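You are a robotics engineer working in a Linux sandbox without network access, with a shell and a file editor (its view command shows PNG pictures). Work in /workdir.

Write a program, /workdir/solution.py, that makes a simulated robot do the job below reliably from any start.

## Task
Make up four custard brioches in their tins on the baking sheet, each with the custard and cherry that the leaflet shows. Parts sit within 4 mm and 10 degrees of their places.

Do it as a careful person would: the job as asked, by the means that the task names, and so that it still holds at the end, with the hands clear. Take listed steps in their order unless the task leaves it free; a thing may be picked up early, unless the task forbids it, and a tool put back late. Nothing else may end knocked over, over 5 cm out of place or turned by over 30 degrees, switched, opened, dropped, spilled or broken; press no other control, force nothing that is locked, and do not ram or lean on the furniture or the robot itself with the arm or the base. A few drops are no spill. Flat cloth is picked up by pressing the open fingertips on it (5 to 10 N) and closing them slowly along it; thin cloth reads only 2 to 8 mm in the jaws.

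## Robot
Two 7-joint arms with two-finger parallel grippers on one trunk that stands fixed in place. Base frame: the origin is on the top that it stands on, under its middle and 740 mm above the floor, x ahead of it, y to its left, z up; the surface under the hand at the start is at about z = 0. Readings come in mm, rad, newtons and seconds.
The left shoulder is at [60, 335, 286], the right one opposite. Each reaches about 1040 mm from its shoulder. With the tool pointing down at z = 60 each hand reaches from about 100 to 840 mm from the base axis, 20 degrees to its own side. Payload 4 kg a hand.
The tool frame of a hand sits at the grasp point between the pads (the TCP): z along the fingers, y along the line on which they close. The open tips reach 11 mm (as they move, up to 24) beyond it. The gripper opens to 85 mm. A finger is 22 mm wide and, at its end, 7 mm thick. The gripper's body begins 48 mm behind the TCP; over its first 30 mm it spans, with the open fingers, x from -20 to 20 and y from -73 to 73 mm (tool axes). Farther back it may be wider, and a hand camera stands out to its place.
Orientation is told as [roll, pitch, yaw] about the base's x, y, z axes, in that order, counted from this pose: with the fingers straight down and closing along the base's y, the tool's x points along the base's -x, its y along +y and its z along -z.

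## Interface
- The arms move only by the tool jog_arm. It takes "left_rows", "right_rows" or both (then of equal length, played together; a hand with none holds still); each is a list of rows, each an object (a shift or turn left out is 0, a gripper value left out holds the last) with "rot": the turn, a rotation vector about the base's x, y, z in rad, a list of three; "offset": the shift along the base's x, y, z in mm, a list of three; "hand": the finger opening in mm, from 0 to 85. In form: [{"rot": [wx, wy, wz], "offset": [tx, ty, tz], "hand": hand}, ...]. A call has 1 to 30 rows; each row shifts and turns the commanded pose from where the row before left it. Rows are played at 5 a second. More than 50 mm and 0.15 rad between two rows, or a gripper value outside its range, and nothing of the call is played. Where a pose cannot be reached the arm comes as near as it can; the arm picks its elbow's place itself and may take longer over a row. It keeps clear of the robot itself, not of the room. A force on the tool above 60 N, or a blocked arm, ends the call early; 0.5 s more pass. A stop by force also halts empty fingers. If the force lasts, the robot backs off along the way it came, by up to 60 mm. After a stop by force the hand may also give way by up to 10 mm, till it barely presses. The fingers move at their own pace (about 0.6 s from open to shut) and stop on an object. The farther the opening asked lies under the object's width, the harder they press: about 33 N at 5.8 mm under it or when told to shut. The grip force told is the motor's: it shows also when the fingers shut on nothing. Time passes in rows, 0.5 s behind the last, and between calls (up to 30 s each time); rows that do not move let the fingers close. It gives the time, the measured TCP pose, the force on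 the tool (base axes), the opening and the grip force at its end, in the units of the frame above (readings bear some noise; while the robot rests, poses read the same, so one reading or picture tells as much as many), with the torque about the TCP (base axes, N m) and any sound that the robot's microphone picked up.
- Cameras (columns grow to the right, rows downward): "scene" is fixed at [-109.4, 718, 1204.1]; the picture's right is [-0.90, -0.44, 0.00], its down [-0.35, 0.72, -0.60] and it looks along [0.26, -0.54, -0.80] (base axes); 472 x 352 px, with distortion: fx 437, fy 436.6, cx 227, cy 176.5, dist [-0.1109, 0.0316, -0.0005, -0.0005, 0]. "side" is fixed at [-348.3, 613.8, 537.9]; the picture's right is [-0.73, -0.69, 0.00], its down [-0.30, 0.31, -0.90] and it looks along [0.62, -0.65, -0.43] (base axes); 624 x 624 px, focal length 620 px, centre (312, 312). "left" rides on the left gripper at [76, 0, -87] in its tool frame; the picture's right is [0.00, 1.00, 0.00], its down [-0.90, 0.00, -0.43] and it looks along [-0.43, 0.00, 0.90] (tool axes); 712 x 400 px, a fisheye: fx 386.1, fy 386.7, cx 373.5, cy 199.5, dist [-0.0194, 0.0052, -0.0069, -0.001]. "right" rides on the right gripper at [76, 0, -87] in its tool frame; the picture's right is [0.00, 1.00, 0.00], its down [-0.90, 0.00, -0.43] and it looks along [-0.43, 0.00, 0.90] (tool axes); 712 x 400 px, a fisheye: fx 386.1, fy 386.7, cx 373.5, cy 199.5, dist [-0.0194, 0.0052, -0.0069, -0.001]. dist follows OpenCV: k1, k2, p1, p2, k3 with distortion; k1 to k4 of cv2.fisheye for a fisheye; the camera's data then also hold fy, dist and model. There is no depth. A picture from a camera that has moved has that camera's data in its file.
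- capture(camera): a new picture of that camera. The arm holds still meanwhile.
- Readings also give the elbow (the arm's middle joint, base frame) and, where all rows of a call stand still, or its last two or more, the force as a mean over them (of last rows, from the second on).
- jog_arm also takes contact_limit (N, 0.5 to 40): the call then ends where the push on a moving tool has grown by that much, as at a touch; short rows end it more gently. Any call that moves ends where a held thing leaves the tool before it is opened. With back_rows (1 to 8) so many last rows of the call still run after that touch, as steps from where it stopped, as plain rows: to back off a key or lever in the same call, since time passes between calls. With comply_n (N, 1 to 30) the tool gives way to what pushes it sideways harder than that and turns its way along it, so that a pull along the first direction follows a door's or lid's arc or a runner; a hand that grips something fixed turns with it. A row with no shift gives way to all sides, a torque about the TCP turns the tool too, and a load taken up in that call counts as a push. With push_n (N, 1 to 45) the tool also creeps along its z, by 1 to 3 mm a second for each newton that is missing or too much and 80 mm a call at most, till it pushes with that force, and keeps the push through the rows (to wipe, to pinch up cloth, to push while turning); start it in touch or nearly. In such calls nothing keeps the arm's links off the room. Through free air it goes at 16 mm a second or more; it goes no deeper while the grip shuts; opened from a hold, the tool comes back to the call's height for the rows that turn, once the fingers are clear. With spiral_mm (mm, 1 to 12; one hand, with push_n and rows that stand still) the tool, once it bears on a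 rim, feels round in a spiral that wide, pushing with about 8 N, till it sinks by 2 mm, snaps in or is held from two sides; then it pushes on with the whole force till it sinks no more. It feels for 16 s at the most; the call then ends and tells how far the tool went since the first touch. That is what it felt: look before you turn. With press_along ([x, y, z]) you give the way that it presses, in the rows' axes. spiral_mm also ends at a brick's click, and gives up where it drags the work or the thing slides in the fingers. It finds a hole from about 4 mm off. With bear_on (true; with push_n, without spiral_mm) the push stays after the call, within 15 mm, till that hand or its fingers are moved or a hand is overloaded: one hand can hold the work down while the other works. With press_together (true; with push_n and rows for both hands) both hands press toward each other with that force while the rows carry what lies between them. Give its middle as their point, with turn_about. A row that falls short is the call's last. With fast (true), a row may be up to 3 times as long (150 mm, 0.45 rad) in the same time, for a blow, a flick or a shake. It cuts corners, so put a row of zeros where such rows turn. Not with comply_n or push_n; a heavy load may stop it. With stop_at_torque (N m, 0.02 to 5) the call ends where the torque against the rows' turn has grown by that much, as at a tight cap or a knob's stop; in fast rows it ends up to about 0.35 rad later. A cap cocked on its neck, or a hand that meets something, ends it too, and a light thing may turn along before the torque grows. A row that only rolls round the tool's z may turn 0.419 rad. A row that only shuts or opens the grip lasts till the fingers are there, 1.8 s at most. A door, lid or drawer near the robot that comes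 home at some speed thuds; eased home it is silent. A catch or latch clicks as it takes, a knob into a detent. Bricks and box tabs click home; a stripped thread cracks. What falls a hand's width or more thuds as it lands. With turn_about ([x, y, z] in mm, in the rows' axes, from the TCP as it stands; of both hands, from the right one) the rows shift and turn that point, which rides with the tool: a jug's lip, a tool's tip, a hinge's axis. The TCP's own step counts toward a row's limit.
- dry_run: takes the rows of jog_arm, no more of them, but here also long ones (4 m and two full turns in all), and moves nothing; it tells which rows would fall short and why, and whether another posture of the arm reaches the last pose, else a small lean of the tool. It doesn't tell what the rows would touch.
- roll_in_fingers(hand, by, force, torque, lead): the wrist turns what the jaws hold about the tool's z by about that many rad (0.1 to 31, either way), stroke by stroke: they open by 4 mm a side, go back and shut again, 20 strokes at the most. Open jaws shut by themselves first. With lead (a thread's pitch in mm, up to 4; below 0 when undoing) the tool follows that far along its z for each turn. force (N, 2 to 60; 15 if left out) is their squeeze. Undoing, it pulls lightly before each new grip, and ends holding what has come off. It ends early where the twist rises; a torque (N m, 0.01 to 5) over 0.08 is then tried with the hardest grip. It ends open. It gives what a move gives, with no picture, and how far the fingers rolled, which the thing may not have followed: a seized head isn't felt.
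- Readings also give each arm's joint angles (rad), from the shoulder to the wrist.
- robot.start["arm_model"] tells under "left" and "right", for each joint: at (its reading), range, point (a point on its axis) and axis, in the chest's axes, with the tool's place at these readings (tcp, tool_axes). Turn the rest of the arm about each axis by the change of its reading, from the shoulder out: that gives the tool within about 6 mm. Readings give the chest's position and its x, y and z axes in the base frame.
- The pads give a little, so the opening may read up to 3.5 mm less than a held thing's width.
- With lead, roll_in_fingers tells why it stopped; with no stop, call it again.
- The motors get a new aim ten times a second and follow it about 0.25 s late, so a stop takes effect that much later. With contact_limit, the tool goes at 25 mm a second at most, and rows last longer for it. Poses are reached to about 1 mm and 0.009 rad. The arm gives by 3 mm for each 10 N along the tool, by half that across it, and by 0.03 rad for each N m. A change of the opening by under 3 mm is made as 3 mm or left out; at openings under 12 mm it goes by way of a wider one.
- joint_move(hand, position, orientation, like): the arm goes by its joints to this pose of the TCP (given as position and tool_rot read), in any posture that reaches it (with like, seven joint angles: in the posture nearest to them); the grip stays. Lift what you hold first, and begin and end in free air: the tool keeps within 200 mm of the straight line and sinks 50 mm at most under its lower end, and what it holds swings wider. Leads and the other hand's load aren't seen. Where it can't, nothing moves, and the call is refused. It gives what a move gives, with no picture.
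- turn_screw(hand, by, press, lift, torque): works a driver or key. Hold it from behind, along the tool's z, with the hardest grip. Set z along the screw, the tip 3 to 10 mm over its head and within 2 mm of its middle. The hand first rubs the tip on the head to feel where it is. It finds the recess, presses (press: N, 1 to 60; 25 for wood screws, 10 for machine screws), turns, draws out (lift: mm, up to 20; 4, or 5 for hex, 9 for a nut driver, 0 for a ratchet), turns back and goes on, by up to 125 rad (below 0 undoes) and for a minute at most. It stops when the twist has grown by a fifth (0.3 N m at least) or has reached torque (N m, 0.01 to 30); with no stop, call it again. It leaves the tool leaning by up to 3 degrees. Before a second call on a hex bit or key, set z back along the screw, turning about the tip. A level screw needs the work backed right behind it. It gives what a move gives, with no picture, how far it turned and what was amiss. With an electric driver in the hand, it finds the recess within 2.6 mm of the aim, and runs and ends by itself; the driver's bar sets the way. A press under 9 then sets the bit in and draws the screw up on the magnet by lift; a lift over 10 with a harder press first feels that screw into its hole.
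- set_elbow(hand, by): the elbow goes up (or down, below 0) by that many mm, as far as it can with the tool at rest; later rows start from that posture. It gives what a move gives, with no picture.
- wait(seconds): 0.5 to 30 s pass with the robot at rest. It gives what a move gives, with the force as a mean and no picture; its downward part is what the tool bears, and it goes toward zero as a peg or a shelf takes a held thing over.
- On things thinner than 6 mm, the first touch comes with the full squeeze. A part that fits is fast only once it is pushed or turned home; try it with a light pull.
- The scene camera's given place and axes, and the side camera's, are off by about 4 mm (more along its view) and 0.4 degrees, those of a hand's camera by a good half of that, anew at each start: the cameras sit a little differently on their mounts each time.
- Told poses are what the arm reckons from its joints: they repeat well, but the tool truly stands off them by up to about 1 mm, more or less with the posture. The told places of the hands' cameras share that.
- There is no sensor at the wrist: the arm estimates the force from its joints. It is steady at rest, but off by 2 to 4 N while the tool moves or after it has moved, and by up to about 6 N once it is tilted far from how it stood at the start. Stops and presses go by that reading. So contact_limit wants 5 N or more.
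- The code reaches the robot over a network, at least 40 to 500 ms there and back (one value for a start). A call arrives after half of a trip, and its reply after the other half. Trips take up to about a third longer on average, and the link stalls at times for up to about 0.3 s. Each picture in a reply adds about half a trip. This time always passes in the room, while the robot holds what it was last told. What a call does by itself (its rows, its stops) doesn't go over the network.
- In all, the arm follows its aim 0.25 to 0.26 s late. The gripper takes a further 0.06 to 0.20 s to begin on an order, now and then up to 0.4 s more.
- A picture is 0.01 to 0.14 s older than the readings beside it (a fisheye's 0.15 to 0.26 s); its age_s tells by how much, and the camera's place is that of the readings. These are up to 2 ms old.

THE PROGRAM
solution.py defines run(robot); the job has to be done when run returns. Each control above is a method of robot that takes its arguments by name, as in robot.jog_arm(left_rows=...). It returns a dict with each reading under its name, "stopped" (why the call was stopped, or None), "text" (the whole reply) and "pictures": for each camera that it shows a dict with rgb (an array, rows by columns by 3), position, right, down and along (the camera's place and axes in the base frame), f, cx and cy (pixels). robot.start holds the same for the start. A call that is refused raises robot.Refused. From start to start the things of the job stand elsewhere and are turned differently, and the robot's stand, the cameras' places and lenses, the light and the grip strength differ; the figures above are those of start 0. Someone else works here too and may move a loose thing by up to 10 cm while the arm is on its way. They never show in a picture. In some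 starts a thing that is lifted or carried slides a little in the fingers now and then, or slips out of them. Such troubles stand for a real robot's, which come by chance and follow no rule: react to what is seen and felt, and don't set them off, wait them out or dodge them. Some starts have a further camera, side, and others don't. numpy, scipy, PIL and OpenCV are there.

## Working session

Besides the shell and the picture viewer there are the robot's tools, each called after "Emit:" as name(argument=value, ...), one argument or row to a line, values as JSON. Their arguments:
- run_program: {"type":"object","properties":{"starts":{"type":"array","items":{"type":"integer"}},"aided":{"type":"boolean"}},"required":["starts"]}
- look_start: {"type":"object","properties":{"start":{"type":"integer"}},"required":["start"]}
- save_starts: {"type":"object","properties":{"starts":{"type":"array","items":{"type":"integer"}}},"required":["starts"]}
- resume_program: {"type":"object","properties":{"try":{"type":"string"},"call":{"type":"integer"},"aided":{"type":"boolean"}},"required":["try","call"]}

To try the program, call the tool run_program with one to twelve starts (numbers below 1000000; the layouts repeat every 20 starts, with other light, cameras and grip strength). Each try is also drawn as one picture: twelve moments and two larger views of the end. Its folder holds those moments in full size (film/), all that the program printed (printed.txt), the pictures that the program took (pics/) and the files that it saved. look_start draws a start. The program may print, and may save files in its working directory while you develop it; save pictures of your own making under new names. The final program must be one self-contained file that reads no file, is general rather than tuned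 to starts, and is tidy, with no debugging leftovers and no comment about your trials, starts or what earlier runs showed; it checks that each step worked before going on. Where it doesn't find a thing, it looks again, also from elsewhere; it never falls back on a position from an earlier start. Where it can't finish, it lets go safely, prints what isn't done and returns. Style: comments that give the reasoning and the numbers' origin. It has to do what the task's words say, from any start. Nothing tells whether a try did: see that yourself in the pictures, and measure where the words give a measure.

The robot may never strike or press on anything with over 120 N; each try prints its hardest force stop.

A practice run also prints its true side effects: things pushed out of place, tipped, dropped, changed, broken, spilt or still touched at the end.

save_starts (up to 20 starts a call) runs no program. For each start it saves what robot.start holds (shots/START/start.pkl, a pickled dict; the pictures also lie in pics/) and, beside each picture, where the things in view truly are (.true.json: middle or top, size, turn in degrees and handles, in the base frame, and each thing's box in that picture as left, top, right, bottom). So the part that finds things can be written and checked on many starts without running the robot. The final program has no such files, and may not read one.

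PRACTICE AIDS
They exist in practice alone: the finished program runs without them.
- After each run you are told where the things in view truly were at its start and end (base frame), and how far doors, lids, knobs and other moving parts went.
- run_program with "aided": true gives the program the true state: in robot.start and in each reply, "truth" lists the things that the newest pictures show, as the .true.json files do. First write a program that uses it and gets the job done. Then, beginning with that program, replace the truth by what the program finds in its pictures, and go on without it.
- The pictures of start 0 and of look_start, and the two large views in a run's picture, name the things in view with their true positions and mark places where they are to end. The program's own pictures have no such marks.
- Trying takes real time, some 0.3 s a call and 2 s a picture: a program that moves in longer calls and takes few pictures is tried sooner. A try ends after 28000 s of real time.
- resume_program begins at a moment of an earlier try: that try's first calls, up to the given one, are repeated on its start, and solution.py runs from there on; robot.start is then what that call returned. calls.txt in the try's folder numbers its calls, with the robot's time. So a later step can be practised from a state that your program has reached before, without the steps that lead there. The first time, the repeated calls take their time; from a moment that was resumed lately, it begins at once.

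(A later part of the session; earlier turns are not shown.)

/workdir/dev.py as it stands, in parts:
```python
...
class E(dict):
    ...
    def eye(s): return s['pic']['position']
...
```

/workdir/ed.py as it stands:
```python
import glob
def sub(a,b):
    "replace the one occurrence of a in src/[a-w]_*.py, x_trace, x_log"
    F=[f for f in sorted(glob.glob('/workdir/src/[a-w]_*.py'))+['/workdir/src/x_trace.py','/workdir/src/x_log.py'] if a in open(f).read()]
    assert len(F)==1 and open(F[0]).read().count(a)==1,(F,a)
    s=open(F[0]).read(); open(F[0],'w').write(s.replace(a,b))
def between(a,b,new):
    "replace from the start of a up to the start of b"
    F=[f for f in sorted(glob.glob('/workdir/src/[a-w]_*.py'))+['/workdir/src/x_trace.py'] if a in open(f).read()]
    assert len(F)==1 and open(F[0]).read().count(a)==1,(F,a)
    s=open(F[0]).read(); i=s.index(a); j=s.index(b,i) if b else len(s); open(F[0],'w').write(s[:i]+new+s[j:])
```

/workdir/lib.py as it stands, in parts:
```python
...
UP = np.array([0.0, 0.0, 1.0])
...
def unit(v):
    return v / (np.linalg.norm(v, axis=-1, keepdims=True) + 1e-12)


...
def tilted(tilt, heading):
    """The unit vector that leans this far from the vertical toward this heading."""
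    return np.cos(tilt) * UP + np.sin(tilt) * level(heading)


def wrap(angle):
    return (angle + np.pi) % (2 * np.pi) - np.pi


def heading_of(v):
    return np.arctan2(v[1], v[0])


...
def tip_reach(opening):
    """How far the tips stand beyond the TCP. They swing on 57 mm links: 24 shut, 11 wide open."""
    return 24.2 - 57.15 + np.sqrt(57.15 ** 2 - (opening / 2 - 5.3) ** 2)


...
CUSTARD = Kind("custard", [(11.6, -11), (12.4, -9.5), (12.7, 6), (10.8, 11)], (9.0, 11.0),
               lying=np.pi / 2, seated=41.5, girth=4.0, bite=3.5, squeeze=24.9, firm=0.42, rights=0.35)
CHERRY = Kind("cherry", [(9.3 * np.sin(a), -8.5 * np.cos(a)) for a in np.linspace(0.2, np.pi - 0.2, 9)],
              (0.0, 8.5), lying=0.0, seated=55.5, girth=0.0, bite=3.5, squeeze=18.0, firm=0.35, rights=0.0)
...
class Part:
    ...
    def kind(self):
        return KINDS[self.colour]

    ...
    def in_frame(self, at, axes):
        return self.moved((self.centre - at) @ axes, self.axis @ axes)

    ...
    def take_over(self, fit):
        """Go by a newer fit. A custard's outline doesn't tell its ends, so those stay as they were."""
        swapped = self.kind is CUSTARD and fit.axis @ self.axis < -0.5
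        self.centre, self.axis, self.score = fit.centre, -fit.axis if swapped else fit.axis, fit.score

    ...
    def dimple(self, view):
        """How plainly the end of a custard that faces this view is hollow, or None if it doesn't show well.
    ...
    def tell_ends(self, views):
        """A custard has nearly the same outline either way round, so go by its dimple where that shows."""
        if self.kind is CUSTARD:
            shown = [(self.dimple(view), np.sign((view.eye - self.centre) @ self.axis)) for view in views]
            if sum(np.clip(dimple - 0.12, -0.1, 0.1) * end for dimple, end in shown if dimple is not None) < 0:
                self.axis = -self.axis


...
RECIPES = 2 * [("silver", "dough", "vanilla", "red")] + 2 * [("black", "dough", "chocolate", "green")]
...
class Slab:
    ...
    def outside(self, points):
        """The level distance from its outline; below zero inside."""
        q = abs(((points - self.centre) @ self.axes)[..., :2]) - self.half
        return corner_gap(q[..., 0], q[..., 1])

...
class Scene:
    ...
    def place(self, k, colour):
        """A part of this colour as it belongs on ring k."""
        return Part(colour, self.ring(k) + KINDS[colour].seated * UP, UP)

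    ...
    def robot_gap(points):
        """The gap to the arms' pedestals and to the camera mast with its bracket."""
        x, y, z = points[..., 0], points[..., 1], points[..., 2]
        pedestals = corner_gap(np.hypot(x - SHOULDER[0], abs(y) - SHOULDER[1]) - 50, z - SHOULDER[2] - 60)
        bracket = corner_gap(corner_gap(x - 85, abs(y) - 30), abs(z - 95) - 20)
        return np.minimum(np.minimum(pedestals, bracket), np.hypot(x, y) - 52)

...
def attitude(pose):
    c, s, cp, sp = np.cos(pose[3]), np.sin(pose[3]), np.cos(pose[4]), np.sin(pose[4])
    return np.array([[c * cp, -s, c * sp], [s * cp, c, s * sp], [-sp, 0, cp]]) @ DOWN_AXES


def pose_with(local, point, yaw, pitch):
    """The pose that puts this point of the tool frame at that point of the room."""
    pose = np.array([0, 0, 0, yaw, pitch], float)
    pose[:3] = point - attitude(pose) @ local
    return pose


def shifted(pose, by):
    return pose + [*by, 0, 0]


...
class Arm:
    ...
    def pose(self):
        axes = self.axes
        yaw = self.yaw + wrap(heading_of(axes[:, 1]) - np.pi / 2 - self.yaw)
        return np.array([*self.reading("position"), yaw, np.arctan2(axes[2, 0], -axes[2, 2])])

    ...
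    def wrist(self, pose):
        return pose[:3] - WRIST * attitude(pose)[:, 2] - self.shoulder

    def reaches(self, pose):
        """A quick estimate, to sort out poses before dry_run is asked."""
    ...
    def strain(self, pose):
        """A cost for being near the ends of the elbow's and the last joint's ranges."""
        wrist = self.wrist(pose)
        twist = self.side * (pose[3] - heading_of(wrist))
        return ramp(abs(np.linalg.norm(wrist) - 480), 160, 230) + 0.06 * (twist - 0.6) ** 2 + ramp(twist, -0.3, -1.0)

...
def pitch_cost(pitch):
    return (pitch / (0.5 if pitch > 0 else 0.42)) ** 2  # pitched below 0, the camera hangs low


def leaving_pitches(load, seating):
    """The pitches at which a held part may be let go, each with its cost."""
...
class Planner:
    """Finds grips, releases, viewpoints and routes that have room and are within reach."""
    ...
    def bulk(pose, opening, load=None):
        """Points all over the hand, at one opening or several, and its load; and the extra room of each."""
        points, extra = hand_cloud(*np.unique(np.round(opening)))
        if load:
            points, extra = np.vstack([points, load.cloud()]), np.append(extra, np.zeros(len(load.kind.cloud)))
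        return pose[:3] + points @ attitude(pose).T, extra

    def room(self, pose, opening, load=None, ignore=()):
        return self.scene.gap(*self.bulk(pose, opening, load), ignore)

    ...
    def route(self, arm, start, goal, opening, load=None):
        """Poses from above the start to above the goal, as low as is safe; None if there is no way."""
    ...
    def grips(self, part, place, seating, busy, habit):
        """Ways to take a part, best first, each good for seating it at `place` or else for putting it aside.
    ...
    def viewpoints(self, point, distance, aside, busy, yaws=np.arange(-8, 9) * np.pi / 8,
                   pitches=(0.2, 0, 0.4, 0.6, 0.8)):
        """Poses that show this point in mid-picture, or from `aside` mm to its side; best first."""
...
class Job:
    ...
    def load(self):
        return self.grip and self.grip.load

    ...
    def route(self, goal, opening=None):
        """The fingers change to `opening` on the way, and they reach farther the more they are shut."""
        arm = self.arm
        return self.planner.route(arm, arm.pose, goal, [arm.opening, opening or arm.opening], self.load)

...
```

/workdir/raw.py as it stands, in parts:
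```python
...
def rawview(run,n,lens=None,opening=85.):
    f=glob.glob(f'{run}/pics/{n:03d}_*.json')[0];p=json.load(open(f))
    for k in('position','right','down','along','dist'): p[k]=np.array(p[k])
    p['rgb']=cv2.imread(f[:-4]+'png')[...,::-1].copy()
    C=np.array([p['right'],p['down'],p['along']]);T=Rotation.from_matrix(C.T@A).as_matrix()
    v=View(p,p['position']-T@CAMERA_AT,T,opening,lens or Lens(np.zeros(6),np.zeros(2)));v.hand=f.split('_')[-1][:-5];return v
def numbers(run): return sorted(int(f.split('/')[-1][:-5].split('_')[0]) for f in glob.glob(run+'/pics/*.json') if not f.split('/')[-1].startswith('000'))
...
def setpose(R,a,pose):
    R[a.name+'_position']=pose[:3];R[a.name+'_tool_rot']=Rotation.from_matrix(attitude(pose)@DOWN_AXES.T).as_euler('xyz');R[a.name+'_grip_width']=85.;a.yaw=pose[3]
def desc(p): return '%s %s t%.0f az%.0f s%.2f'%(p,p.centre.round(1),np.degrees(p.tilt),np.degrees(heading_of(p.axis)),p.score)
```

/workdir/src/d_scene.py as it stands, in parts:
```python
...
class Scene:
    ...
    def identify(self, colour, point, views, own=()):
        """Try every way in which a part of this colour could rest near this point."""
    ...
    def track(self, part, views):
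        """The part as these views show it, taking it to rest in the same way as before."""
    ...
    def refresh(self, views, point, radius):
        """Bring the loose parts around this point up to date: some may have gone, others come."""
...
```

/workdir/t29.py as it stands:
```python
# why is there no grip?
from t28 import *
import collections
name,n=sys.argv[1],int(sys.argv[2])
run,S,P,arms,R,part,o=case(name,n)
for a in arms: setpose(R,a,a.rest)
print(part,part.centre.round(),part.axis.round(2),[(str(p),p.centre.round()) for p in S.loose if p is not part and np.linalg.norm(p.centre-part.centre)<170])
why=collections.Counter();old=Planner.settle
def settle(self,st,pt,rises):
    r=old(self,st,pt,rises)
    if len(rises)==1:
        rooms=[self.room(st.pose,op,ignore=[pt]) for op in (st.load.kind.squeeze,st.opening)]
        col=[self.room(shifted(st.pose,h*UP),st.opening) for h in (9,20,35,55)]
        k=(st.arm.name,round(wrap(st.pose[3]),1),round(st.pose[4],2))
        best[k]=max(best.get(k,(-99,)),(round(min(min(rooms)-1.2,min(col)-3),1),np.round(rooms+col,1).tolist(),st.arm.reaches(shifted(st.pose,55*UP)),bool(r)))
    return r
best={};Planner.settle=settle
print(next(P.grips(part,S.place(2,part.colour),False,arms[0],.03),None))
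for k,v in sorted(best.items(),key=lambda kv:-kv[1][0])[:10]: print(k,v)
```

View /tmp/m.png

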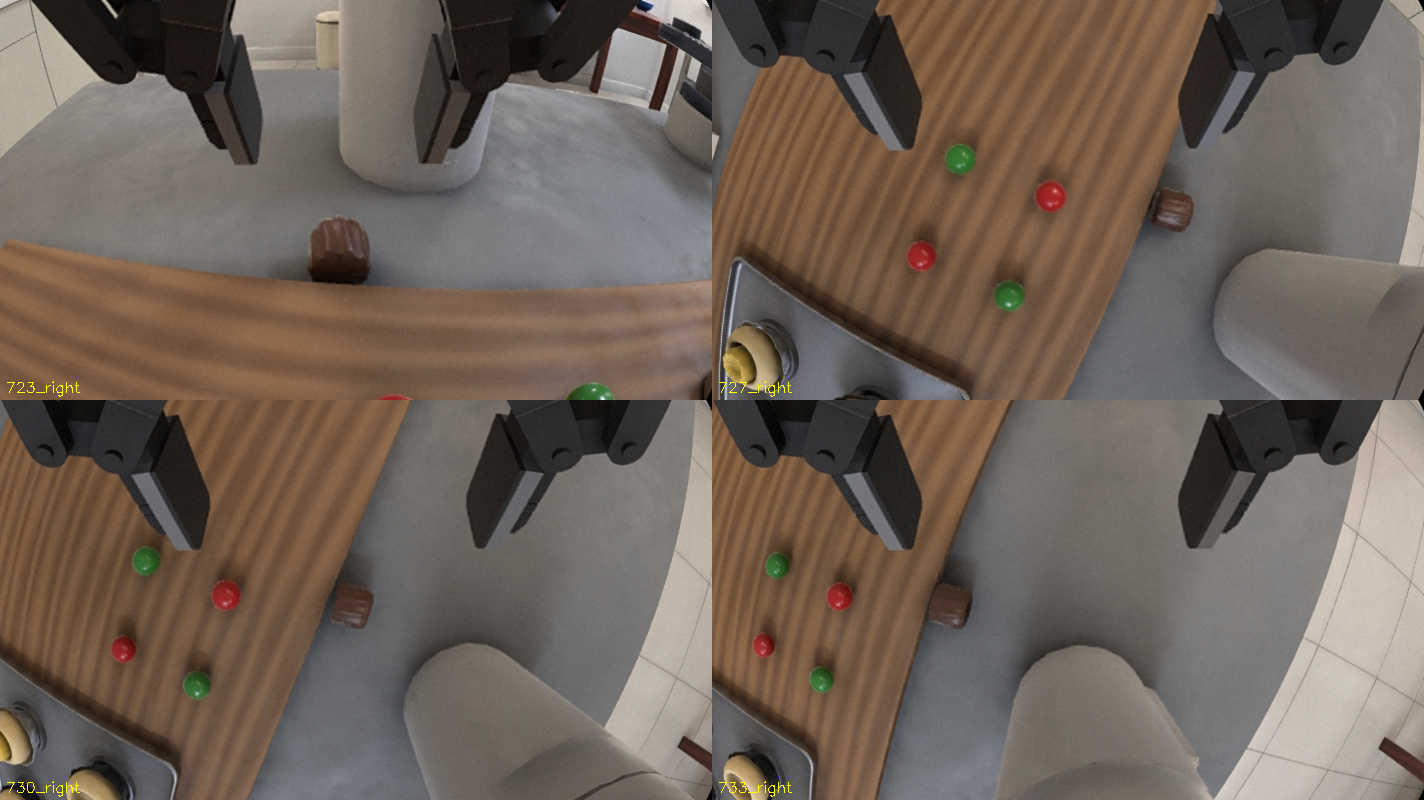

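```bash
cd /workdir && cat > t41.py <<'EOF'
from raw import *
import collections
run='runs/025_start713'
S,L=pickle.load(open('/tmp/s713.pkl','rb'))
part=[p for p in S.loose if p.colour=='chocolate' and p.centre[0]<200][0]
for n in numbers(run):
    if 705<=n<=790:
        v=rawview(run,n,L['right']);t=unit(v.eye-part.centre);print(n,v.tool_at.round(),v.eye.round(),round(t@part.axis,2),part.dimple(v))
S.loose=[p for p in S.loose if p.kind is CHERRY]+[part]
for k in range(4): S.stacks[k]=[S.place(k,c) for c in RECIPES[k][:3 if k<3 else 2]]
R={};arms=[Arm(None,R,x) for x in('left','right')];P=Planner(S,arms)
for a in arms: setpose(R,a,a.rest)
for sign in (1,-1):
    part.axis=sign*part.axis
    G=list(itertools.islice(P.grips(part,S.place(3,part.colour),False,arms[1],.03),8))
    print(desc(part),[(g.arm.name,g.pose.round(2).tolist(),round(g.opening),round(g.cost,1)) for g in G])
yaws=heading_of(part.axis)+np.arange(-2,3)*np.pi
print([(g.arm.name,g.pose.round(2).tolist(),round(g.cost,1)) for g in P.viewpoints(part.centre,160,0,arms[1],yaws,(-.6,-.45))])
EOF
python3 t41.py
```

```text
705 [395. -53.  83.] [334. -17. 167.] 0.48 None
709 [ 233. -321.   85.] [ 222. -317.  195.] 0.3 None
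713 [ 206. -386.   86.] [ 196. -381.  195.] 0.14 None
716 [ 178. -450.   86.] [ 167. -445.  195.] -0.04 None
719 [ 192. -365.   76.] [ 298. -353.  106.] 0.81 0.5744419
723 [ 174. -367.   84.] [ 274. -358.  129.] 0.67 None
727 [ 248. -365.  145.] [ 235. -334.  250.] 0.28 None
730 [ 192. -412.  139.] [ 187. -401.  249.] 0.06 None
733 [ 128. -440.  137.] [ 124. -429.  247.] -0.21 None
736 [ 249. -380.   97.] [ 244. -369.  206.] 0.36 None
739 [ 197. -398.   89.] [ 188. -390.  199.] 0.1 None
742 [ 147. -447.   87.] [ 139. -439.  197.] -0.18 None
745 [ 193. -365.   77.] [ 299. -354.  105.] 0.82 0.5931115
749 [ 174. -367.   84.] [ 275. -356.  129.] 0.68 None
754 [ 249. -364.  145.] [ 236. -333.  250.] 0.28 None
757 [ 193. -412.  139.] [ 189. -401.  249.] 0.07 None
760 [ 129. -439.  137.] [ 124. -428.  247.] -0.21 None
763 [ 248. -380.   97.] [ 244. -369.  207.] 0.36 None
766 [ 197. -398.   89.] [ 189. -390.  199.] 0.1 None
769 [ 148. -447.   87.] [ 139. -439.  196.] -0.18 None
772 [ 192. -365.   76.] [ 298. -353.  106.] 0.81 0.5315285
776 [ 177. -366.   86.] [ 282. -353.  116.] 0.74 0.57861423
780 [ 252. -363.  144.] [ 238. -332.  249.] 0.29 None
783 [ 196. -411.  139.] [ 191. -400.  249.] 0.08 None
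786 [ 175. -441.  144.] [ 144. -427.  249.] -0.12 None
789 [ 233. -319.   97.] [ 222. -315.  206.] 0.28 None
chocolate custard [ 165.4 -367.9   12.8] t91 az6 s0.79 [('right', [178.73, -366.6, 31.65, 0.1, 0.75], 51, np.float64(7.5)), ('right', [181.43, -366.33, 30.03, 0.1, 0.9], 51, np.float64(7.7)), ('right', [175.81, -366.89, 32.84, 0.1, 0.6], 51, np.float64(8.0)), ('right', [175.81, -366.89, 32.84, -3.04, -0.6], 51, np.float64(8.0)), ('right', [178.73, -366.6, 31.65, 0.1, 0.75], 37, np.float64(8.0)), ('right', [172.75, -367.19, 33.59, -3.04, -0.45], 51, np.float64(8.5)), ('right', [175.81, -366.89, 32.84, 0.1, 0.6], 37, np.float64(8.5)), ('right', [175.81, -366.89, 32.84, -3.04, -0.6], 37, np.float64(8.5))]
chocolate custard [ 165.4 -367.9   12.8] t89 az-174 s0.79 [('right', [171.09, -367.36, 27.09, 0.1, 0.6], 51, np.float64(14.3)), ('right', [172.78, -367.19, 29.57, 0.1, 0.6], 51, np.float64(14.4)), ('right', [171.09, -367.36, 27.09, 0.1, 0.6], 37, np.float64(14.9)), ('right', [173.62, -367.11, 30.81, 0.1, 0.6], 51, np.float64(15.0)), ('right', [172.78, -367.19, 29.57, 0.1, 0.6], 37, np.float64(15.1)), ('right', [171.46, -367.32, 33.79, 0.1, 0.45], 51, np.float64(15.3)), ('right', [167.85, -367.68, 32.96, 0.1, 0.6], 51, np.float64(15.5)), ('right', [173.62, -367.11, 30.81, 0.1, 0.6], 37, np.float64(15.6))]
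[('right', [191.85, -365.29, 76.82, -3.04, -0.6], np.float64(1.6)), ('right', [183.92, -366.08, 76.18, -3.04, -0.45], np.float64(2.4))]
```

```bash
cd /workdir && cat > t42.py <<'EOF'
from raw import *
run='runs/025_start713'
S,L=pickle.load(open('/tmp/s713.pkl','rb'))
part=[p for p in S.loose if p.colour=='chocolate' and p.centre[0]<200][0]
S.loose=[p for p in S.loose if p.kind is CHERRY]+[part]
for k in range(4): S.stacks[k]=[S.place(k,c) for c in RECIPES[k][:3 if k<3 else 2]]
R={};arms=[Arm(None,R,x) for x in('left','right')];P=Planner(S,arms);arm=arms[1]
for a in arms: setpose(R,a,a.rest)
V=[rawview(run,n,L['right']) for n in (709,713,716,719)]
S.refresh(V[:3],part.centre,80);print(desc(part))
f=S.identify(part.colour,part.centre,V[:3],[part])
if f.score>part.score-.03: part.take_over(f)
part.take_over(S.track(part,V[-3:]));part.tell_ends(V);print(desc(part))
def at(v,op):
    T=v.tool_axes;pose=np.array([*v.tool_at,wrap(heading_of(T[:,1])-np.pi/2+1)-1,np.arctan2(T[2,0],-T[2,2])])
    if pose[3]>1: pose[3]-=2*np.pi
    setpose(R,arm,pose);R['right_grip_width']=op;print('at',pose.round(2))
def show(habit):
    for g in itertools.islice(P.grips(part,S.place(3,part.colour),False,arm,habit),12):
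        r=P.route(arm,arm.pose,g.pose,[arm.opening,g.opening])
        print('  ',g.arm.name,g.pose.round(2).tolist(),round(g.opening),round(g.cost,1),r and len(r))
at(V[3],85);show(.03)
v=rawview(run,723,L['right'],51.);at(v,51)
S.refresh([v],part.centre,80);print([desc(p) for p in S.loose])
show(3)
EOF
python3 t42.py; sed -n 662,682p runs/025_start713/calls.txt; grep -n "def refresh" -A48 src/d_scene.py;  grep -n "def track" -A16 src/d_scene.py
```

```text
chocolate custard [ 165.5 -368.4   12.7] t90 az5 s0.79
chocolate custard [ 165.6 -367.7   12.1] t89 az5 s0.77
at [ 192.15 -364.9    76.16   -3.04   -0.59]
   right [172.92, -367.01, 33.05, -3.05, -0.45] 51 8.3 3
   right [175.99, -366.72, 32.31, -3.05, -0.6] 37 8.3 3
   right [175.99, -366.72, 32.31, 0.1, 0.6] 37 8.4 29
   right [172.92, -367.01, 33.05, -3.05, -0.45] 37 8.8 3
   right [172.92, -367.01, 33.05, 0.1, 0.45] 51 8.9 29
   right [172.92, -367.01, 33.05, 0.1, 0.45] 37 9.4 29
at [ 173.7  -367.06   84.37   -3.05   -0.44]
['red cherry [ 240.2 -346.    20.3] t0 az-39 s0.93', 'red cherry [ 299.5 -282.2   20.3] t0 az-37 s0.87', 'green cherry [ 239.8 -282.5   20.3] t0 az169 s0.85', 'green cherry [ 300.  -347.4   20.3] t0 az-92 s0.90', 'chocolate custard [ 166.8 -367.3   12.6] t89 az4 s0.88']
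   right [174.15, -366.67, 33.49, -3.06, -0.45] 51 8.3 3
   right [177.21, -366.43, 32.75, -3.06, -0.6] 37 8.8 3
   right [174.15, -366.67, 33.49, -3.06, -0.45] 37 8.8 3
   right [177.21, -366.43, 32.75, 0.08, 0.6] 37 18.1 29
   right [174.15, -366.67, 33.49, 0.08, 0.45] 51 18.6 29
   right [174.15, -366.67, 33.49, 0.08, 0.45] 37 19.1 29
662 943.1 s capture
663 944.5 s dry_run
664 950.6 s jog_arm
665 951.0 s capture
666 952.1 s dry_run
667 953.4 s jog_arm
668 954.9 s jog_arm
669 955.2 s capture
670 956.3 s dry_run
671 957.6 s jog_arm
672 962.2 s jog_arm
673 962.6 s capture
674 963.2 s dry_run
675 965.1 s jog_arm
676 965.5 s capture
677 966.0 s dry_run
678 967.7 s jog_arm
679 968.1 s capture
680 970.1 s dry_run
681 972.2 s jog_arm
682 972.6 s capture
366:    def refresh(self, views, point, radius):
367-        """Bring the loose parts around this point up to date: some may have gone, others come."""
368-        for part in self.loose:
369-            showing = [view for view in views if self.in_plain_view(part, view)]
370-            if showing and np.linalg.norm((part.centre - point)[:2]) < radius:
371-                part.take_over(self.track(part, self.views_of(part.centre, 0, showing, 3) or showing))
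372-        self.loose = [part for part in self.loose if part.score > FOUND]
373-        self.search(views, point, radius)
374-
375-    def lacking(self, colour):
376-        return STOCK[colour] - sum(part.colour == colour for part in self.parts + [self.held] if part)
377-
378-    @property
379-    def complete(self):
380-        return all(self.lacking(colour) <= 0 for colour in KINDS)
381-
382-    def search(self, views, point, radius):
383-        """Look for loose parts around this point, and all over the views for those that are lacking."""
384-        plan = Plan(views, 25.0)
385-        in_room = self.leaflet_gap(plan.points) > 5
386-        in_room &= (self.board.outside(plan.points) < 130) & (self.robot_gap(plan.points) > 5)
387-        for colour, kind in KINDS.items():
388-            at_large = self.lacking(colour) + sum(p.colour == colour for p in self.loose)
389-            if at_large <= 0:
390-                self.loose = [p for p in self.loose if p.colour != colour]
391-                continue
392-            like = plan.of(lambda v: v.likeness(colour))
393-            if colour == "silver":  # grey on grey only shows by its glints
394-                on_wood = (self.board.outside(plan.points) < -5) & (self.sheet.outside(plan.points) > 5)
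395-                like *= np.maximum(on_wood, plan.of(View.glints) * ~self._glints_anyway(plan.points))
396-            self._search_seats(colour, views)
397-            spots = plan.blobs(like * in_room, kind.radius)
398-            if self.lacking(colour) <= 0:
399-                spots = spots[np.linalg.norm((spots - point)[:, :2], axis=1) < radius]
400-            for spot in spots[:2 * STOCK[colour] + 4]:
401-                if not self.explains(spot, colour, views):
402-                    same = [p for p in self.loose if p.colour == colour and p.gap(spot) < 10]
403-                    part = self.identify(colour, spot, views, same)
404-                    if part and part.score > FOUND:
405-                        self._admit(part)
406-            # Of more finds than there can be, the doubtful ones go; the others stay till they are looked at.
407-            own = sorted((p for p in self.loose if p.colour == colour), key=lambda p: -p.score)
408-            surplus = [p for p in own[at_large:] if p.score < PLAIN[colour] + 0.1]
409-            self.loose = [p for p in self.loose if p not in surplus]
410-
411-    def _search_seats(self, colour, views):
412-        """What is lacking may lie on any ring that waits for its kind. It takes two views to tell how high."""
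413-        for k, (stack, recipe) in enumerate(zip(self.stacks, RECIPES)):
414-            place = self.place(k, colour)
348:    def track(self, part, views):
349-        """The part as these views show it, taking it to rest in the same way as before."""
350-        kind = part.kind
351-        ground = min((0.0, BOARD_TOP, SHEET_FLOOR), key=lambda g: abs(part.centre[2] - kind.depth(part.axis) - g))
352-        if abs(part.axis[2]) > 0.999:
353-            priors = upright(part.centre[2])
354-        elif abs(part.centre[2] - kind.depth(part.axis) - ground) < 2:
355-            priors = resting(kind, ground, part.tilt, 0.05)
356-        else:
357-            priors = near(part, (5, 5, 1), 0.1)
358-        return self.fit(part, views, priors, (0.3 * kind.radius + 2, 4, 3, 2, 1.5, 1.5), [part])
359-
360-    def in_plain_view(self, part, view):
361-        if np.linalg.norm(part.centre - view.eye) > 270 or unit(view.eye - part.centre)[2] < 0.3:
362-            return False
363-        edges = part.edges(view)
364-        return len(self.visible(edges, view, [part]).points) > 0.7 * len(edges.points)
```

```bash
cd /workdir && cat > t43.py <<'EOF'
from raw import *
S,L=pickle.load(open('/tmp/s713.pkl','rb'))
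part=[p for p in S.loose if p.colour=='chocolate' and p.centre[0]<200][0]
S.loose=[p for p in S.loose if p.kind is CHERRY]+[part]
for k in range(4): S.stacks[k]=[S.place(k,c) for c in RECIPES[k][:3 if k<3 else 2]]
R={};arms=[Arm(None,R,x) for x in('left','right')];P=Planner(S,arms);arm=arms[1]
for a in arms: setpose(R,a,a.rest)
setpose(R,arm,np.array([173.7,-367.06,84.37,-3.05,-0.44]));R['right_grip_width']=51.
for x in (165,166,167,168,169,170):
  for z in (11.5,12.7):
    part.centre=np.array([x,-367.5,z]);part.axis=tilted(np.radians(89),np.radians(5));t=time.time()
    G=list(itertools.islice(P.grips(part,S.place(3,part.colour),False,arm,3),12))
    print(x,z,'edge %.1f'%S.board.outside(part.centre),len(G),[('%.2f'%g.pose[4],g.load.centre.round().tolist(),round(g.opening),round(g.cost,1)) for g in G[:2]],'%.1fs'%(time.time()-t))
EOF
python3 t43.py
```

```text
165 11.5 edge 15.0 10 [('-0.45', [2.0, -0.0, 22.0], 51, np.float64(8.4)), ('-0.60', [3.0, -0.0, 23.0], 51, np.float64(8.4))] 0.9s
165 12.7 edge 15.0 12 [('-0.45', [2.0, -0.0, 22.0], 51, np.float64(8.2)), ('-0.60', [3.0, -0.0, 23.0], 51, np.float64(8.2))] 1.0s
166 11.5 edge 14.0 4 [('-0.60', [3.0, -0.0, 23.0], 37, np.float64(8.9)), ('-0.45', [2.0, -0.0, 22.0], 37, np.float64(9.0))] 0.4s
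166 12.7 edge 14.0 9 [('-0.45', [2.0, -0.0, 22.0], 51, np.float64(8.2)), ('-0.60', [3.0, -0.0, 23.0], 51, np.float64(8.3))] 0.8s
167 11.5 edge 13.0 2 [('-0.45', [2.0, -0.0, 22.0], 37, np.float64(9.2)), ('0.45', [-2.0, 0.0, 22.0], 37, np.float64(19.5))] 0.4s
167 12.7 edge 13.0 6 [('-0.45', [2.0, -0.0, 22.0], 51, np.float64(8.3)), ('-0.60', [3.0, -0.0, 23.0], 37, np.float64(8.8))] 0.6s
168 11.5 edge 12.0 0 [] 0.2s
168 12.7 edge 12.0 0 [] 0.2s
169 11.5 edge 11.0 0 [] 0.2s
169 12.7 edge 11.0 0 [] 0.2s
170 11.5 edge 10.0 0 [] 0.2s
170 12.7 edge 10.0 0 [] 0.2s
```

```bash
cd /workdir && cat > t44.py <<'EOF'
from raw import *
S,L=pickle.load(open('/tmp/s713.pkl','rb'))
part=[p for p in S.loose if p.colour=='chocolate' and p.centre[0]<200][0]
S.loose=[p for p in S.loose if p.kind is CHERRY]+[part]
for k in range(4): S.stacks[k]=[S.place(k,c) for c in RECIPES[k][:3 if k<3 else 2]]
R={};arms=[Arm(None,R,x) for x in('left','right')];P=Planner(S,arms);arm=arms[1]
for a in arms: setpose(R,a,a.rest)
part.centre=np.array([169,-367.5,12.2]);part.axis=tilted(np.radians(89),np.radians(5));kind=part.kind
waist=part.centre+kind.girth*part.axis
for pitch in np.arange(1,7)*.15:
  for across,bite in((0,3.5),(0,.5),(-6,3.5),(6,3.5),(-9,3.5),(9,3.5)):
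    pose=pose_with([across,0,tip_reach(kind.squeeze)-bite],waist,np.radians(5),pitch)
    pts,ex=P.bulk(pose,51)
    print('%.2f'%pitch,across,bite,arm.reaches(pose),'span %.0f'%np.linalg.norm(arm.wrist(pose)),[round(P.room(pose,o,ignore=[part]),1) for o in(24.9,37,51)],[round(P.room(shifted(pose,h*UP),51),1) for h in(9,20,35,55)],'robot %.0f'%(S.robot_gap(pts)-ex).min(),[(round(p,2),round(c,1)) for p,c in leaving_pitches(part.in_frame(pose[:3],attitude(pose)),False)][:3])
EOF
python3 t44.py | sed 's/np.float64//g'
```

```text
0.15 0 3.5 False span 173 [(-14.7), (-14.7), (-14.7)] [(-14.7), (-14.7), (-14.7), (-14.7)] robot -15 [((0.17), (10.1)), ((0.25), (11.2))]
0.15 0 0.5 False span 174 [(-14.4), (-14.4), (-14.4)] [(-14.4), (-14.4), (-14.4), (-14.4)] robot -14 [((0.17), (10.1)), ((0.25), (11.2))]
0.15 -6 3.5 False span 167 [(-18.8), (-18.8), (-18.8)] [(-18.8), (-18.8), (-18.8), (-18.8)] robot -19 [((0.17), (10.1)), ((0.25), (11.2))]
0.15 6 3.5 False span 178 [(-10.2), (-10.2), (-10.2)] [(-10.2), (-10.2), (-10.2), (-10.2)] robot -10 [((0.17), (10.1)), ((0.25), (11.2))]
0.15 -9 3.5 False span 165 [(-20.6), (-20.6), (-20.6)] [(-20.6), (-20.6), (-20.6), (-20.6)] robot -21 [((0.17), (10.1)), ((0.25), (11.2))]
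0.15 9 3.5 False span 180 [(-7.9), (-7.9), (-7.9)] [(-7.9), (-7.9), (-7.9), (-7.9)] robot -8 [((0.17), (10.1)), ((0.25), (11.2))]
0.30 0 3.5 False span 215 [(-4.2), (-5.1), (-3.2)] [(3.1), (3.1), (3.1), (3.1)] robot 3 [((-0.9), (5.8)), ((0.32), (10.4)), ((0.4), (11.6))]
0.30 0 0.5 False span 217 [(-3.5), (-2.4), (-0.4)] [(3.8), (3.8), (3.8), (3.8)] robot 4 [((-0.9), (5.8)), ((0.32), (10.4)), ((0.4), (11.6))]
0.30 -6 3.5 False span 210 [(-1.9), (-1.9), (-1.9)] [(-1.9), (-1.9), (-1.9), (-1.9)] robot -2 [((-0.9), (5.8)), ((0.32), (10.4)), ((0.4), (11.6))]
0.30 6 3.5 False span 221 [(-8.1), (-7.1), (-5.0)] [(4.0), (8.1), (8.1), (8.1)] robot 8 [((-0.9), (5.8)), ((0.32), (10.4)), ((0.4), (11.6))]
0.30 -9 3.5 False span 208 [(-4.3), (-4.3), (-4.3)] [(-4.3), (-4.3), (-4.3), (-4.3)] robot -4 [((-0.9), (5.8)), ((0.32), (10.4)), ((0.4), (11.6))]
0.30 9 3.5 False span 223 [(-9.0), (-7.9), (-5.9)] [(3.1), (10.7), (10.7), (10.7)] robot 11 [((-0.9), (5.8)), ((0.32), (10.4)), ((0.4), (11.6))]
0.45 0 3.5 True span 258 [(-4.2), (-4.1), (-4.7)] [(4.3), (15.3), (24.0), (24.0)] robot 24 [((-0.93), (5.2)), ((-0.75), (4.4)), ((0.47), (10.9))]
0.45 0 0.5 True span 259 [(-4.4), (-4.0), (-2.0)] [(7.0), (18.0), (25.3), (25.3)] robot 25 [((-0.93), (5.2)), ((-0.75), (4.4)), ((0.47), (10.9))]
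0.45 -6 3.5 True span 253 [(0.6), (-0.4), (-0.3)] [(6.9), (17.9), (19.0), (19.0)] robot 19 [((-0.93), (5.2)), ((-0.75), (4.4)), ((0.47), (10.9))]
0.45 6 3.5 True span 263 [(-8.5), (-9.3), (-7.4)] [(1.6), (12.6), (27.6), (29.1)] robot 29 [((-0.93), (5.2)), ((-0.75), (4.4)), ((0.47), (10.9))]
0.45 -9 3.5 True span 250 [(3.3), (2.4), (2.4)] [(8.5), (16.5), (16.5), (16.5)] robot 17 [((-0.93), (5.2)), ((-0.75), (4.4)), ((0.47), (10.9))]
0.45 9 3.5 True span 265 [(-11.2), (-10.6), (-8.7)] [(0.3), (11.3), (26.3), (31.7)] robot 32 [((-0.93), (5.2)), ((-0.75), (4.4)), ((0.47), (10.9))]
0.60 0 3.5 True span 299 [(-4.0), (-4.8), (-4.8)] [(2.8), (13.8), (27.5), (42.7)] robot 43 [((-0.78), (3.7)), ((-0.6), (3.3)), ((0.62), (11.5))]
0.60 0 0.5 True span 301 [(-3.5), (-4.7), (-3.7)] [(5.3), (16.3), (29.5), (44.3)] robot 44 [((-0.78), (3.7)), ((-0.6), (3.3)), ((0.62), (11.5))]
0.60 -6 3.5 True span 294 [(0.8), (-0.2), (0.1)] [(6.2), (17.2), (29.1), (37.9)] robot 38 [((-0.78), (3.7)), ((-0.6), (3.3)), ((0.62), (11.5))]
0.60 6 3.5 True span 304 [(-8.9), (-8.2), (-9.5)] [(-0.5), (10.5), (25.5), (41.6)] robot 47 [((-0.78), (3.7)), ((-0.6), (3.3)), ((0.62), (11.5))]
0.60 -9 3.5 True span 292 [(2.8), (2.3), (2.1)] [(8.3), (18.9), (29.5), (35.6)] robot 36 [((-0.78), (3.7)), ((-0.6), (3.3)), ((0.62), (11.5))]
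0.60 9 3.5 True span 306 [(-10.8), (-10.4), (-11.2)] [(-2.2), (8.8), (23.8), (40.6)] robot 50 [((-0.78), (3.7)), ((-0.6), (3.3)), ((0.62), (11.5))]
0.75 0 3.5 True span 339 [(-4.2), (-4.3), (-4.6)] [(1.6), (12.6), (26.5), (42.9)] robot 52 [((-0.8), (3.7)), ((-0.63), (2.5)), ((-0.45), (2.4))]
0.75 0 0.5 True span 341 [(-4.8), (-4.0), (-5.2)] [(3.8), (14.8), (28.3), (44.9)] robot 54 [((-0.8), (3.7)), ((-0.63), (2.5)), ((-0.45), (2.4))]
0.75 -6 3.5 True span 334 [(-0.1), (0.1), (-0.5)] [(5.7), (16.7), (28.5), (45.5)] robot 48 [((-0.8), (3.7)), ((-0.63), (2.5)), ((-0.45), (2.4))]
0.75 6 3.5 True span 343 [(-8.3), (-8.6), (-8.7)] [(-2.5), (8.5), (23.5), (39.7)] robot 56 [((-0.8), (3.7)), ((-0.63), (2.5)), ((-0.45), (2.4))]
0.75 -9 3.5 True span 332 [(2.2), (2.3), (1.5)] [(8.2), (18.8), (29.3), (45.4)] robot 45 [((-0.8), (3.7)), ((-0.63), (2.5)), ((-0.45), (2.4))]
0.75 9 3.5 True span 346 [(-10.4), (-10.8), (-10.8)] [(-4.6), (6.4), (21.4), (38.3)] robot 59 [((-0.8), (3.7)), ((-0.63), (2.5)), ((-0.45), (2.4))]
0.90 0 3.5 True span 377 [(-4.8), (-5.1), (-5.5)] [(0.5), (11.5), (25.7), (41.9)] robot 53 [((-0.65), (2.4)), ((-0.83), (4.2)), ((-0.48), (1.6))]
0.90 0 0.5 True span 379 [(-4.1), (-5.5), (-4.9)] [(2.4), (13.4), (27.1), (43.6)] robot 55 [((-0.65), (2.4)), ((-0.83), (4.2)), ((-0.48), (1.6))]
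0.90 -6 3.5 True span 372 [(-1.0), (-0.4), (-1.4)] [(5.3), (16.2), (27.9), (44.9)] robot 49 [((-0.65), (2.4)), ((-0.83), (4.2)), ((-0.48), (1.6))]
0.90 6 3.5 True span 381 [(-8.5), (-9.8), (-9.2)] [(-4.2), (6.8), (21.8), (38.0)] robot 57 [((-0.65), (2.4)), ((-0.83), (4.2)), ((-0.48), (1.6))]
0.90 -9 3.5 True span 370 [(1.5), (1.9), (0.9)] [(8.1), (18.7), (29.2), (46.3)] robot 48 [((-0.65), (2.4)), ((-0.83), (4.2)), ((-0.48), (1.6))]
0.90 9 3.5 True span 384 [(-10.5), (-11.7), (-11.1)] [(-6.6), (4.4), (19.4), (36.2)] robot 59 [((-0.65), (2.4)), ((-0.83), (4.2)), ((-0.48), (1.6))]
```

```bash
cd /workdir && cat > /tmp/e2.py <<'EOF'
import sys; sys.path.insert(0,'/workdir')
from ed import sub
sub('''        # A custard is about as wide all along, so upside down it is taken by its foot.
        waist = part.centre + kind.girth * (UP if kind is CUSTARD and part.tilt > 2.5 else part.axis)
''','''        # A custard is about as wide all along. Upside down it is taken by its foot, and on its side
        # as far toward that as need be, for its top may lie against the board's edge.
        waists = [(part.centre + kind.girth * (UP if kind is CUSTARD and part.tilt > 2.5 else part.axis), 0.0)]
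        if kind is CUSTARD and abs(part.axis[2]) < 0.5:
            waists += [(part.centre, 0.7), (part.centre - kind.girth * part.axis, 2.5)]
''')
sub('''            pinches += [(0, kind.bite + 3, 0.0), (-6, kind.bite, 1.5), (6, kind.bite, 1.5)]
        stances = []
        for yaw, pitch, (across, bite, shallow) in itertools.product(yaws, np.arange(-6, 7) * 0.15, pinches):
            pose = pose_with([across, 0, tip_reach(kind.squeeze) - bite], waist, yaw, pitch)
''','''            pinches += [(0, kind.bite + 3, 0.0), (-6, kind.bite, 1.5), (6, kind.bite, 1.5)]
        pinches = [(waist, [across, 0, tip_reach(kind.squeeze) - bite], remote + shallow)
                   for waist, remote in waists for across, bite, shallow in pinches]
        stances = []
        for yaw, pitch, (waist, on_pads, insecure) in itertools.product(yaws, np.arange(-6, 7) * 0.15, pinches):
            pose = pose_with(on_pads, waist, yaw, pitch)
''')
sub('''pitch_cost(pitch) + min(ahead) + arm.strain(pose) + shallow + narrow + change))''','''pitch_cost(pitch) + min(ahead) + arm.strain(pose) + insecure + narrow + change))''')
EOF
sed -i "s/^CASES=.*/CASES={'cus':('chocolate',np.pi\/2,(10,18)),'cus-':('chocolate',-np.pi\/2,(10,18)),'cusup':('chocolate',np.pi,(11,18)),'cus0':('chocolate',0,(11,18)),'tin':('black',1.13,(16,24)),'prop':('silver',None,(9,20)),'dough':('dough',1.1,(16,26))}/" t28.py
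(timeout 280 python3 t28.py 30 cus cus- > /tmp/before.txt 2>&1 &) ; sleep 5; python3 /tmp/e2.py && python3 t43.py | sed 's/np.float64//g'; sleep 120; cat /tmp/before.txt
```

```text
165 11.5 edge 15.0 12 [('-0.45', [2.0, -0.0, 22.0], 51, (8.4)), ('-0.60', [3.0, -0.0, 23.0], 51, (8.4))] 1.9s
165 12.7 edge 15.0 12 [('-0.45', [2.0, -0.0, 22.0], 51, (8.2)), ('-0.60', [3.0, -0.0, 23.0], 51, (8.2))] 1.6s
166 11.5 edge 14.0 12 [('-0.60', [6.0, -0.0, 20.0], 51, (8.8)), ('-0.60', [3.0, -0.0, 23.0], 37, (8.9))] 1.9s
166 12.7 edge 14.0 12 [('-0.45', [2.0, -0.0, 22.0], 51, (8.2)), ('-0.60', [3.0, -0.0, 23.0], 51, (8.3))] 1.7s
167 11.5 edge 13.0 12 [('-0.60', [6.0, -0.0, 20.0], 51, (8.9)), ('-0.45', [2.0, -0.0, 22.0], 37, (9.2))] 2.0s
167 12.7 edge 13.0 12 [('-0.45', [2.0, -0.0, 22.0], 51, (8.3)), ('-0.60', [6.0, -0.0, 20.0], 51, (8.8))] 1.8s
168 11.5 edge 12.0 12 [('-0.60', [6.0, -0.0, 20.0], 51, (9.0)), ('-0.45', [6.0, -0.0, 20.0], 51, (9.1))] 2.3s
168 12.7 edge 12.0 12 [('-0.60', [6.0, -0.0, 20.0], 51, (8.8)), ('-0.45', [6.0, -0.0, 20.0], 51, (8.9))] 2.6s
169 11.5 edge 11.0 12 [('-0.60', [6.0, -0.0, 20.0], 51, (9.1)), ('-0.45', [6.0, -0.0, 20.0], 51, (9.2))] 3.1s
169 12.7 edge 11.0 12 [('-0.60', [6.0, -0.0, 20.0], 51, (8.9)), ('-0.45', [6.0, -0.0, 20.0], 51, (9.0))] 2.6s
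170 11.5 edge 10.0 10 [('-0.45', [6.0, -0.0, 20.0], 37, (9.8)), ('-0.60', [9.0, -0.0, 18.0], 51, (10.9))] 3.1s
170 12.7 edge 10.0 12 [('-0.60', [6.0, -0.0, 20.0], 51, (9.0)), ('-0.45', [6.0, -0.0, 20.0], 51, (9.1))] 3.1s
cus bad 0 moves [ 0 17 12  1]
   13 101 [ 503. -216.   13.] az178 edge 10 leaflet 15 []
   26 102 [ 166. -346.   13.] az4 edge 16 leaflet 324 []
cus- bad 2 moves [ 2 24  4]
```

```bash
cd /workdir; (timeout 560 python3 t28.py 60 cus- cus cus0 > /tmp/a1.txt 2>&1 &) ; sleep 3; timeout 555 python3 t28.py 60 tin prop dough cusup > /tmp/a2.txt 2>&1; sleep 5; cat /tmp/a1.txt /tmp/a2.txt
```

```text
cus- bad 0 moves [ 0 60]
cus bad 0 moves [ 0 38 21  1]
cus0 bad 0 moves [58  2]
tin bad 0 moves [ 0 51  9]
   12 100 [203. 370.  20.] az92 edge 11 leaflet 378 []
prop bad 1 moves [ 1 59]
dough bad 0 moves [ 0 50 10]
cusup bad 0 moves [ 0  0 60]
```

```bash
cd /workdir && python3 t29.py prop 12 | sed 's/np.float64//g' | cut -c1-250; cat t16.py | head -30; head -20 tab.txt | cut -c1-200
```

```text
silver tin [203. 370.  20.] [-0.02  0.52  0.85] [('silver tin', array([269., 357.,  25.]))]
None
('left', (1.6), (0.9)) ((-0.7), [6.1, 0.5, 4.0, 9.5, 22.4, 41.8], np.True_, False)
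('left', (-1.5), (-0.9)) ((-0.7), [6.1, 0.5, 4.0, 9.5, 22.4, 41.8], np.True_, False)
('left', (1.6), (0.75)) ((-1.1), [6.2, 0.1, 4.3, 11.1, 24.0, 41.8], np.True_, False)
('left', (-1.5), (-0.75)) ((-1.1), [6.2, 0.1, 4.3, 11.1, 24.0, 41.8], np.True_, False)
('left', (1.6), (0.6)) ((-1.7), [5.3, -0.5, 4.5, 12.6, 25.7, 37.2], np.True_, False)
('left', (-1.5), (-0.6)) ((-1.7), [5.3, -0.5, 4.5, 12.6, 25.7, 37.2], np.True_, False)
('right', (-1.5), (0.15)) ((-1.8), [5.2, -0.3, 1.2, 7.4, 19.7, 19.7], np.True_, False)
('right', (1.6), (-0.15)) ((-1.8), [5.2, -0.3, 1.2, 7.4, 19.7, 19.7], np.True_, False)
('right', (-1.5), (0.3)) ((-1.8), [4.5, -0.6, 1.7, 7.0, 19.6, 19.6], np.True_, False)
('right', (1.6), (-0.3)) ((-1.8), [4.5, -0.6, 1.7, 7.0, 19.5, 19.5], np.True_, False)
# offline planner test on surveyed scenes
from tt import *
import sys,pickle
from scipy.spatial.transform import Rotation
def scene_of(run):
    f='cache_%s.pkl'%run.split('/')[-1]
    if os.path.exists(f): return pickle.load(open(f,'rb'))
    V=[e['v'] for e in views(run,keep=lambda e:e['tag'].startswith('survey'))]
    S=Scene();S.find_furniture(V);S.search(V,np.zeros(3),1e4);pickle.dump(S,open(f,'wb'));return S
def setpose(R,a,p):
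    R[a.name+'_position']=p[:3];R[a.name+'_tool_rot']=Rotation.from_matrix(attitude(p)@DOWN_AXES).as_euler('xyz');a.yaw=p[3]
if __name__=='__main__':
  for run in (sorted(glob.glob('runs/007_start*'))+RUNS)[int(sys.argv[1])::2]:
    S=scene_of(run);R={};arms=[Arm(None,R,n) for n in('left','right')]
    for a in arms: setpose(R,a,a.rest)
    P=Planner(S,arms);busy=arms[0];print(run[-3:],len(S.loose));t0=time.time()
    for layer in range(4):
        for k in range(4):
            col=RECIPES[k][layer];place=S.place(k,col)
            part=min((p for p in S.loose if p.colour==col),key=lambda p:(not p.stands,np.linalg.norm(p.centre-place.centre)))
            for it in range(4):
                t=time.time();seating=part.stands
                g=next(P.grips(part,place,True,busy),None) if seating else None
                if g is None: seating=False;g=next(P.grips(part,place,False,busy),None)
                if g is None: print('   NO GRIP',part,part.centre.round(),part.axis.round(2));S.loose.remove(part);break
                r=next(P.releases(g,place if seating else None,[] if seating else P.spots(part,place),part))
                if g.arm is not busy: setpose(R,busy,busy.rest);busy=g.arm
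                r1=P.route(g.arm,g.arm.pose,g.pose,g.opening);S.loose.remove(part);r2=P.route(g.arm,g.pose,r.pose,part.kind.squeeze,g.load)
                if not seating or g.cost>1.5 or not r1 or not r2: print('   %-17s %s t%3d %s %-5s yaw %5.2f p %5.2f o %d -> %s yaw %5.2f p %5.2f cost %.1f %s %s %.1fs'%(part,part.centre.round().astype(int),np.degrees(part.tilt),'seat' if seating else 'spot',g.arm.name,*g.pose[3:],g.opening,r.pose[:3].round().astype(int),*r.pose[3:],g.cost,r1 and len(r1),r2 and len(r2),time.time()-t))
                new=g.load.out_of_frame(r.pose[:3],attitude(r.pose));setpose(R,busy,P.aloft(r.pose,r.opening))
== start 0 ['scene', 'right', 'left', 'side'] [443.2, 122.1, 326.3] [458.5, -292.4, 325.4] [0.0, -0.0, 285.7] 16
    black fluted tin [385.0, 245.0, 25.0] [58.0, 58.0, 25.0] 153.0 0 [12.0, 37.0]
    black fluted tin [505.0, 180.0, 25.0] [58.0, 58.0, 25.0] -53.0 0 [12.0, 37.0]
    green candied cherry [240.0, -280.0, 21.0] [19.0, 19.0, 17.0] -90.0 0 [12.0, 29.0]
    hollowed dough ball [185.0, 147.0, 32.0] [49.0, 49.0, 40.0] 7.0 0 [12.0, 52.0]
    hollowed dough ball [276.0, -401.0, 32.0] [49.0, 49.0, 40.0] -122.0 0 [12.0, 52.0]
    hollowed dough ball [461.0, -552.0, 32.0] [49.0, 49.0, 40.0] 157.0 0 [12.0, 52.0]
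    hollowed dough ball [476.0, 275.0, 32.0] [49.0, 49.0, 40.0] -15.0 0 [12.0, 52.0]
    red candied cherry [240.0, -345.0, 21.0] [19.0, 19.0, 17.0] -90.0 0 [12.0, 29.0]
    red candied cherry [300.0, -280.0, 21.0] [19.0, 19.0, 17.0] -90.0 0 [12.0, 29.0]
    ringed baking sheet [345.0, -100.0, 19.0] [220.0, 220.0, 13.0] -90.0 0 [12.0, 25.0]
    set chocolate custard [348.0, -417.0, 23.0] [26.0, 26.0, 22.0] -135.0 0 [12.0, 34.0]
    set chocolate custard [368.0, -354.0, 23.0] [26.0, 26.0, 22.0] 28.0 0 [12.0, 34.0]
    set vanilla custard [465.0, -245.0, 23.0] [26.0, 26.0, 22.0] -80.0 0 [12.0, 34.0]
    set vanilla custard [470.0, -344.0, 23.0] [26.0, 26.0, 22.0] -46.0 0 [12.0, 34.0]
    silver fluted tin [165.0, 40.0, 19.0] [58.0, 58.0, 25.0] -173.0 26 [-7.0, 44.0]
    silver fluted tin [270.0, 357.0, 25.0] [58.0, 58.0, 25.0] -177.0 0 [12.0, 37.0]
== start 1 ['scene', 'right', 'left', 'side'] [445.0, 114.6, 282.5] [498.1, -380.5, 250.5] [-0.1, -0.1, 285.7] 16
    black fluted tin [201.0, 327.0, 25.0] [58.0, 58.0, 25.0] -89.0 0 [12.0, 37.0]
    black fluted tin [522.0, 236.0, 20.0] [58.0, 58.0, 25.0] -38.0 65 [-17.0, 58.0]
```

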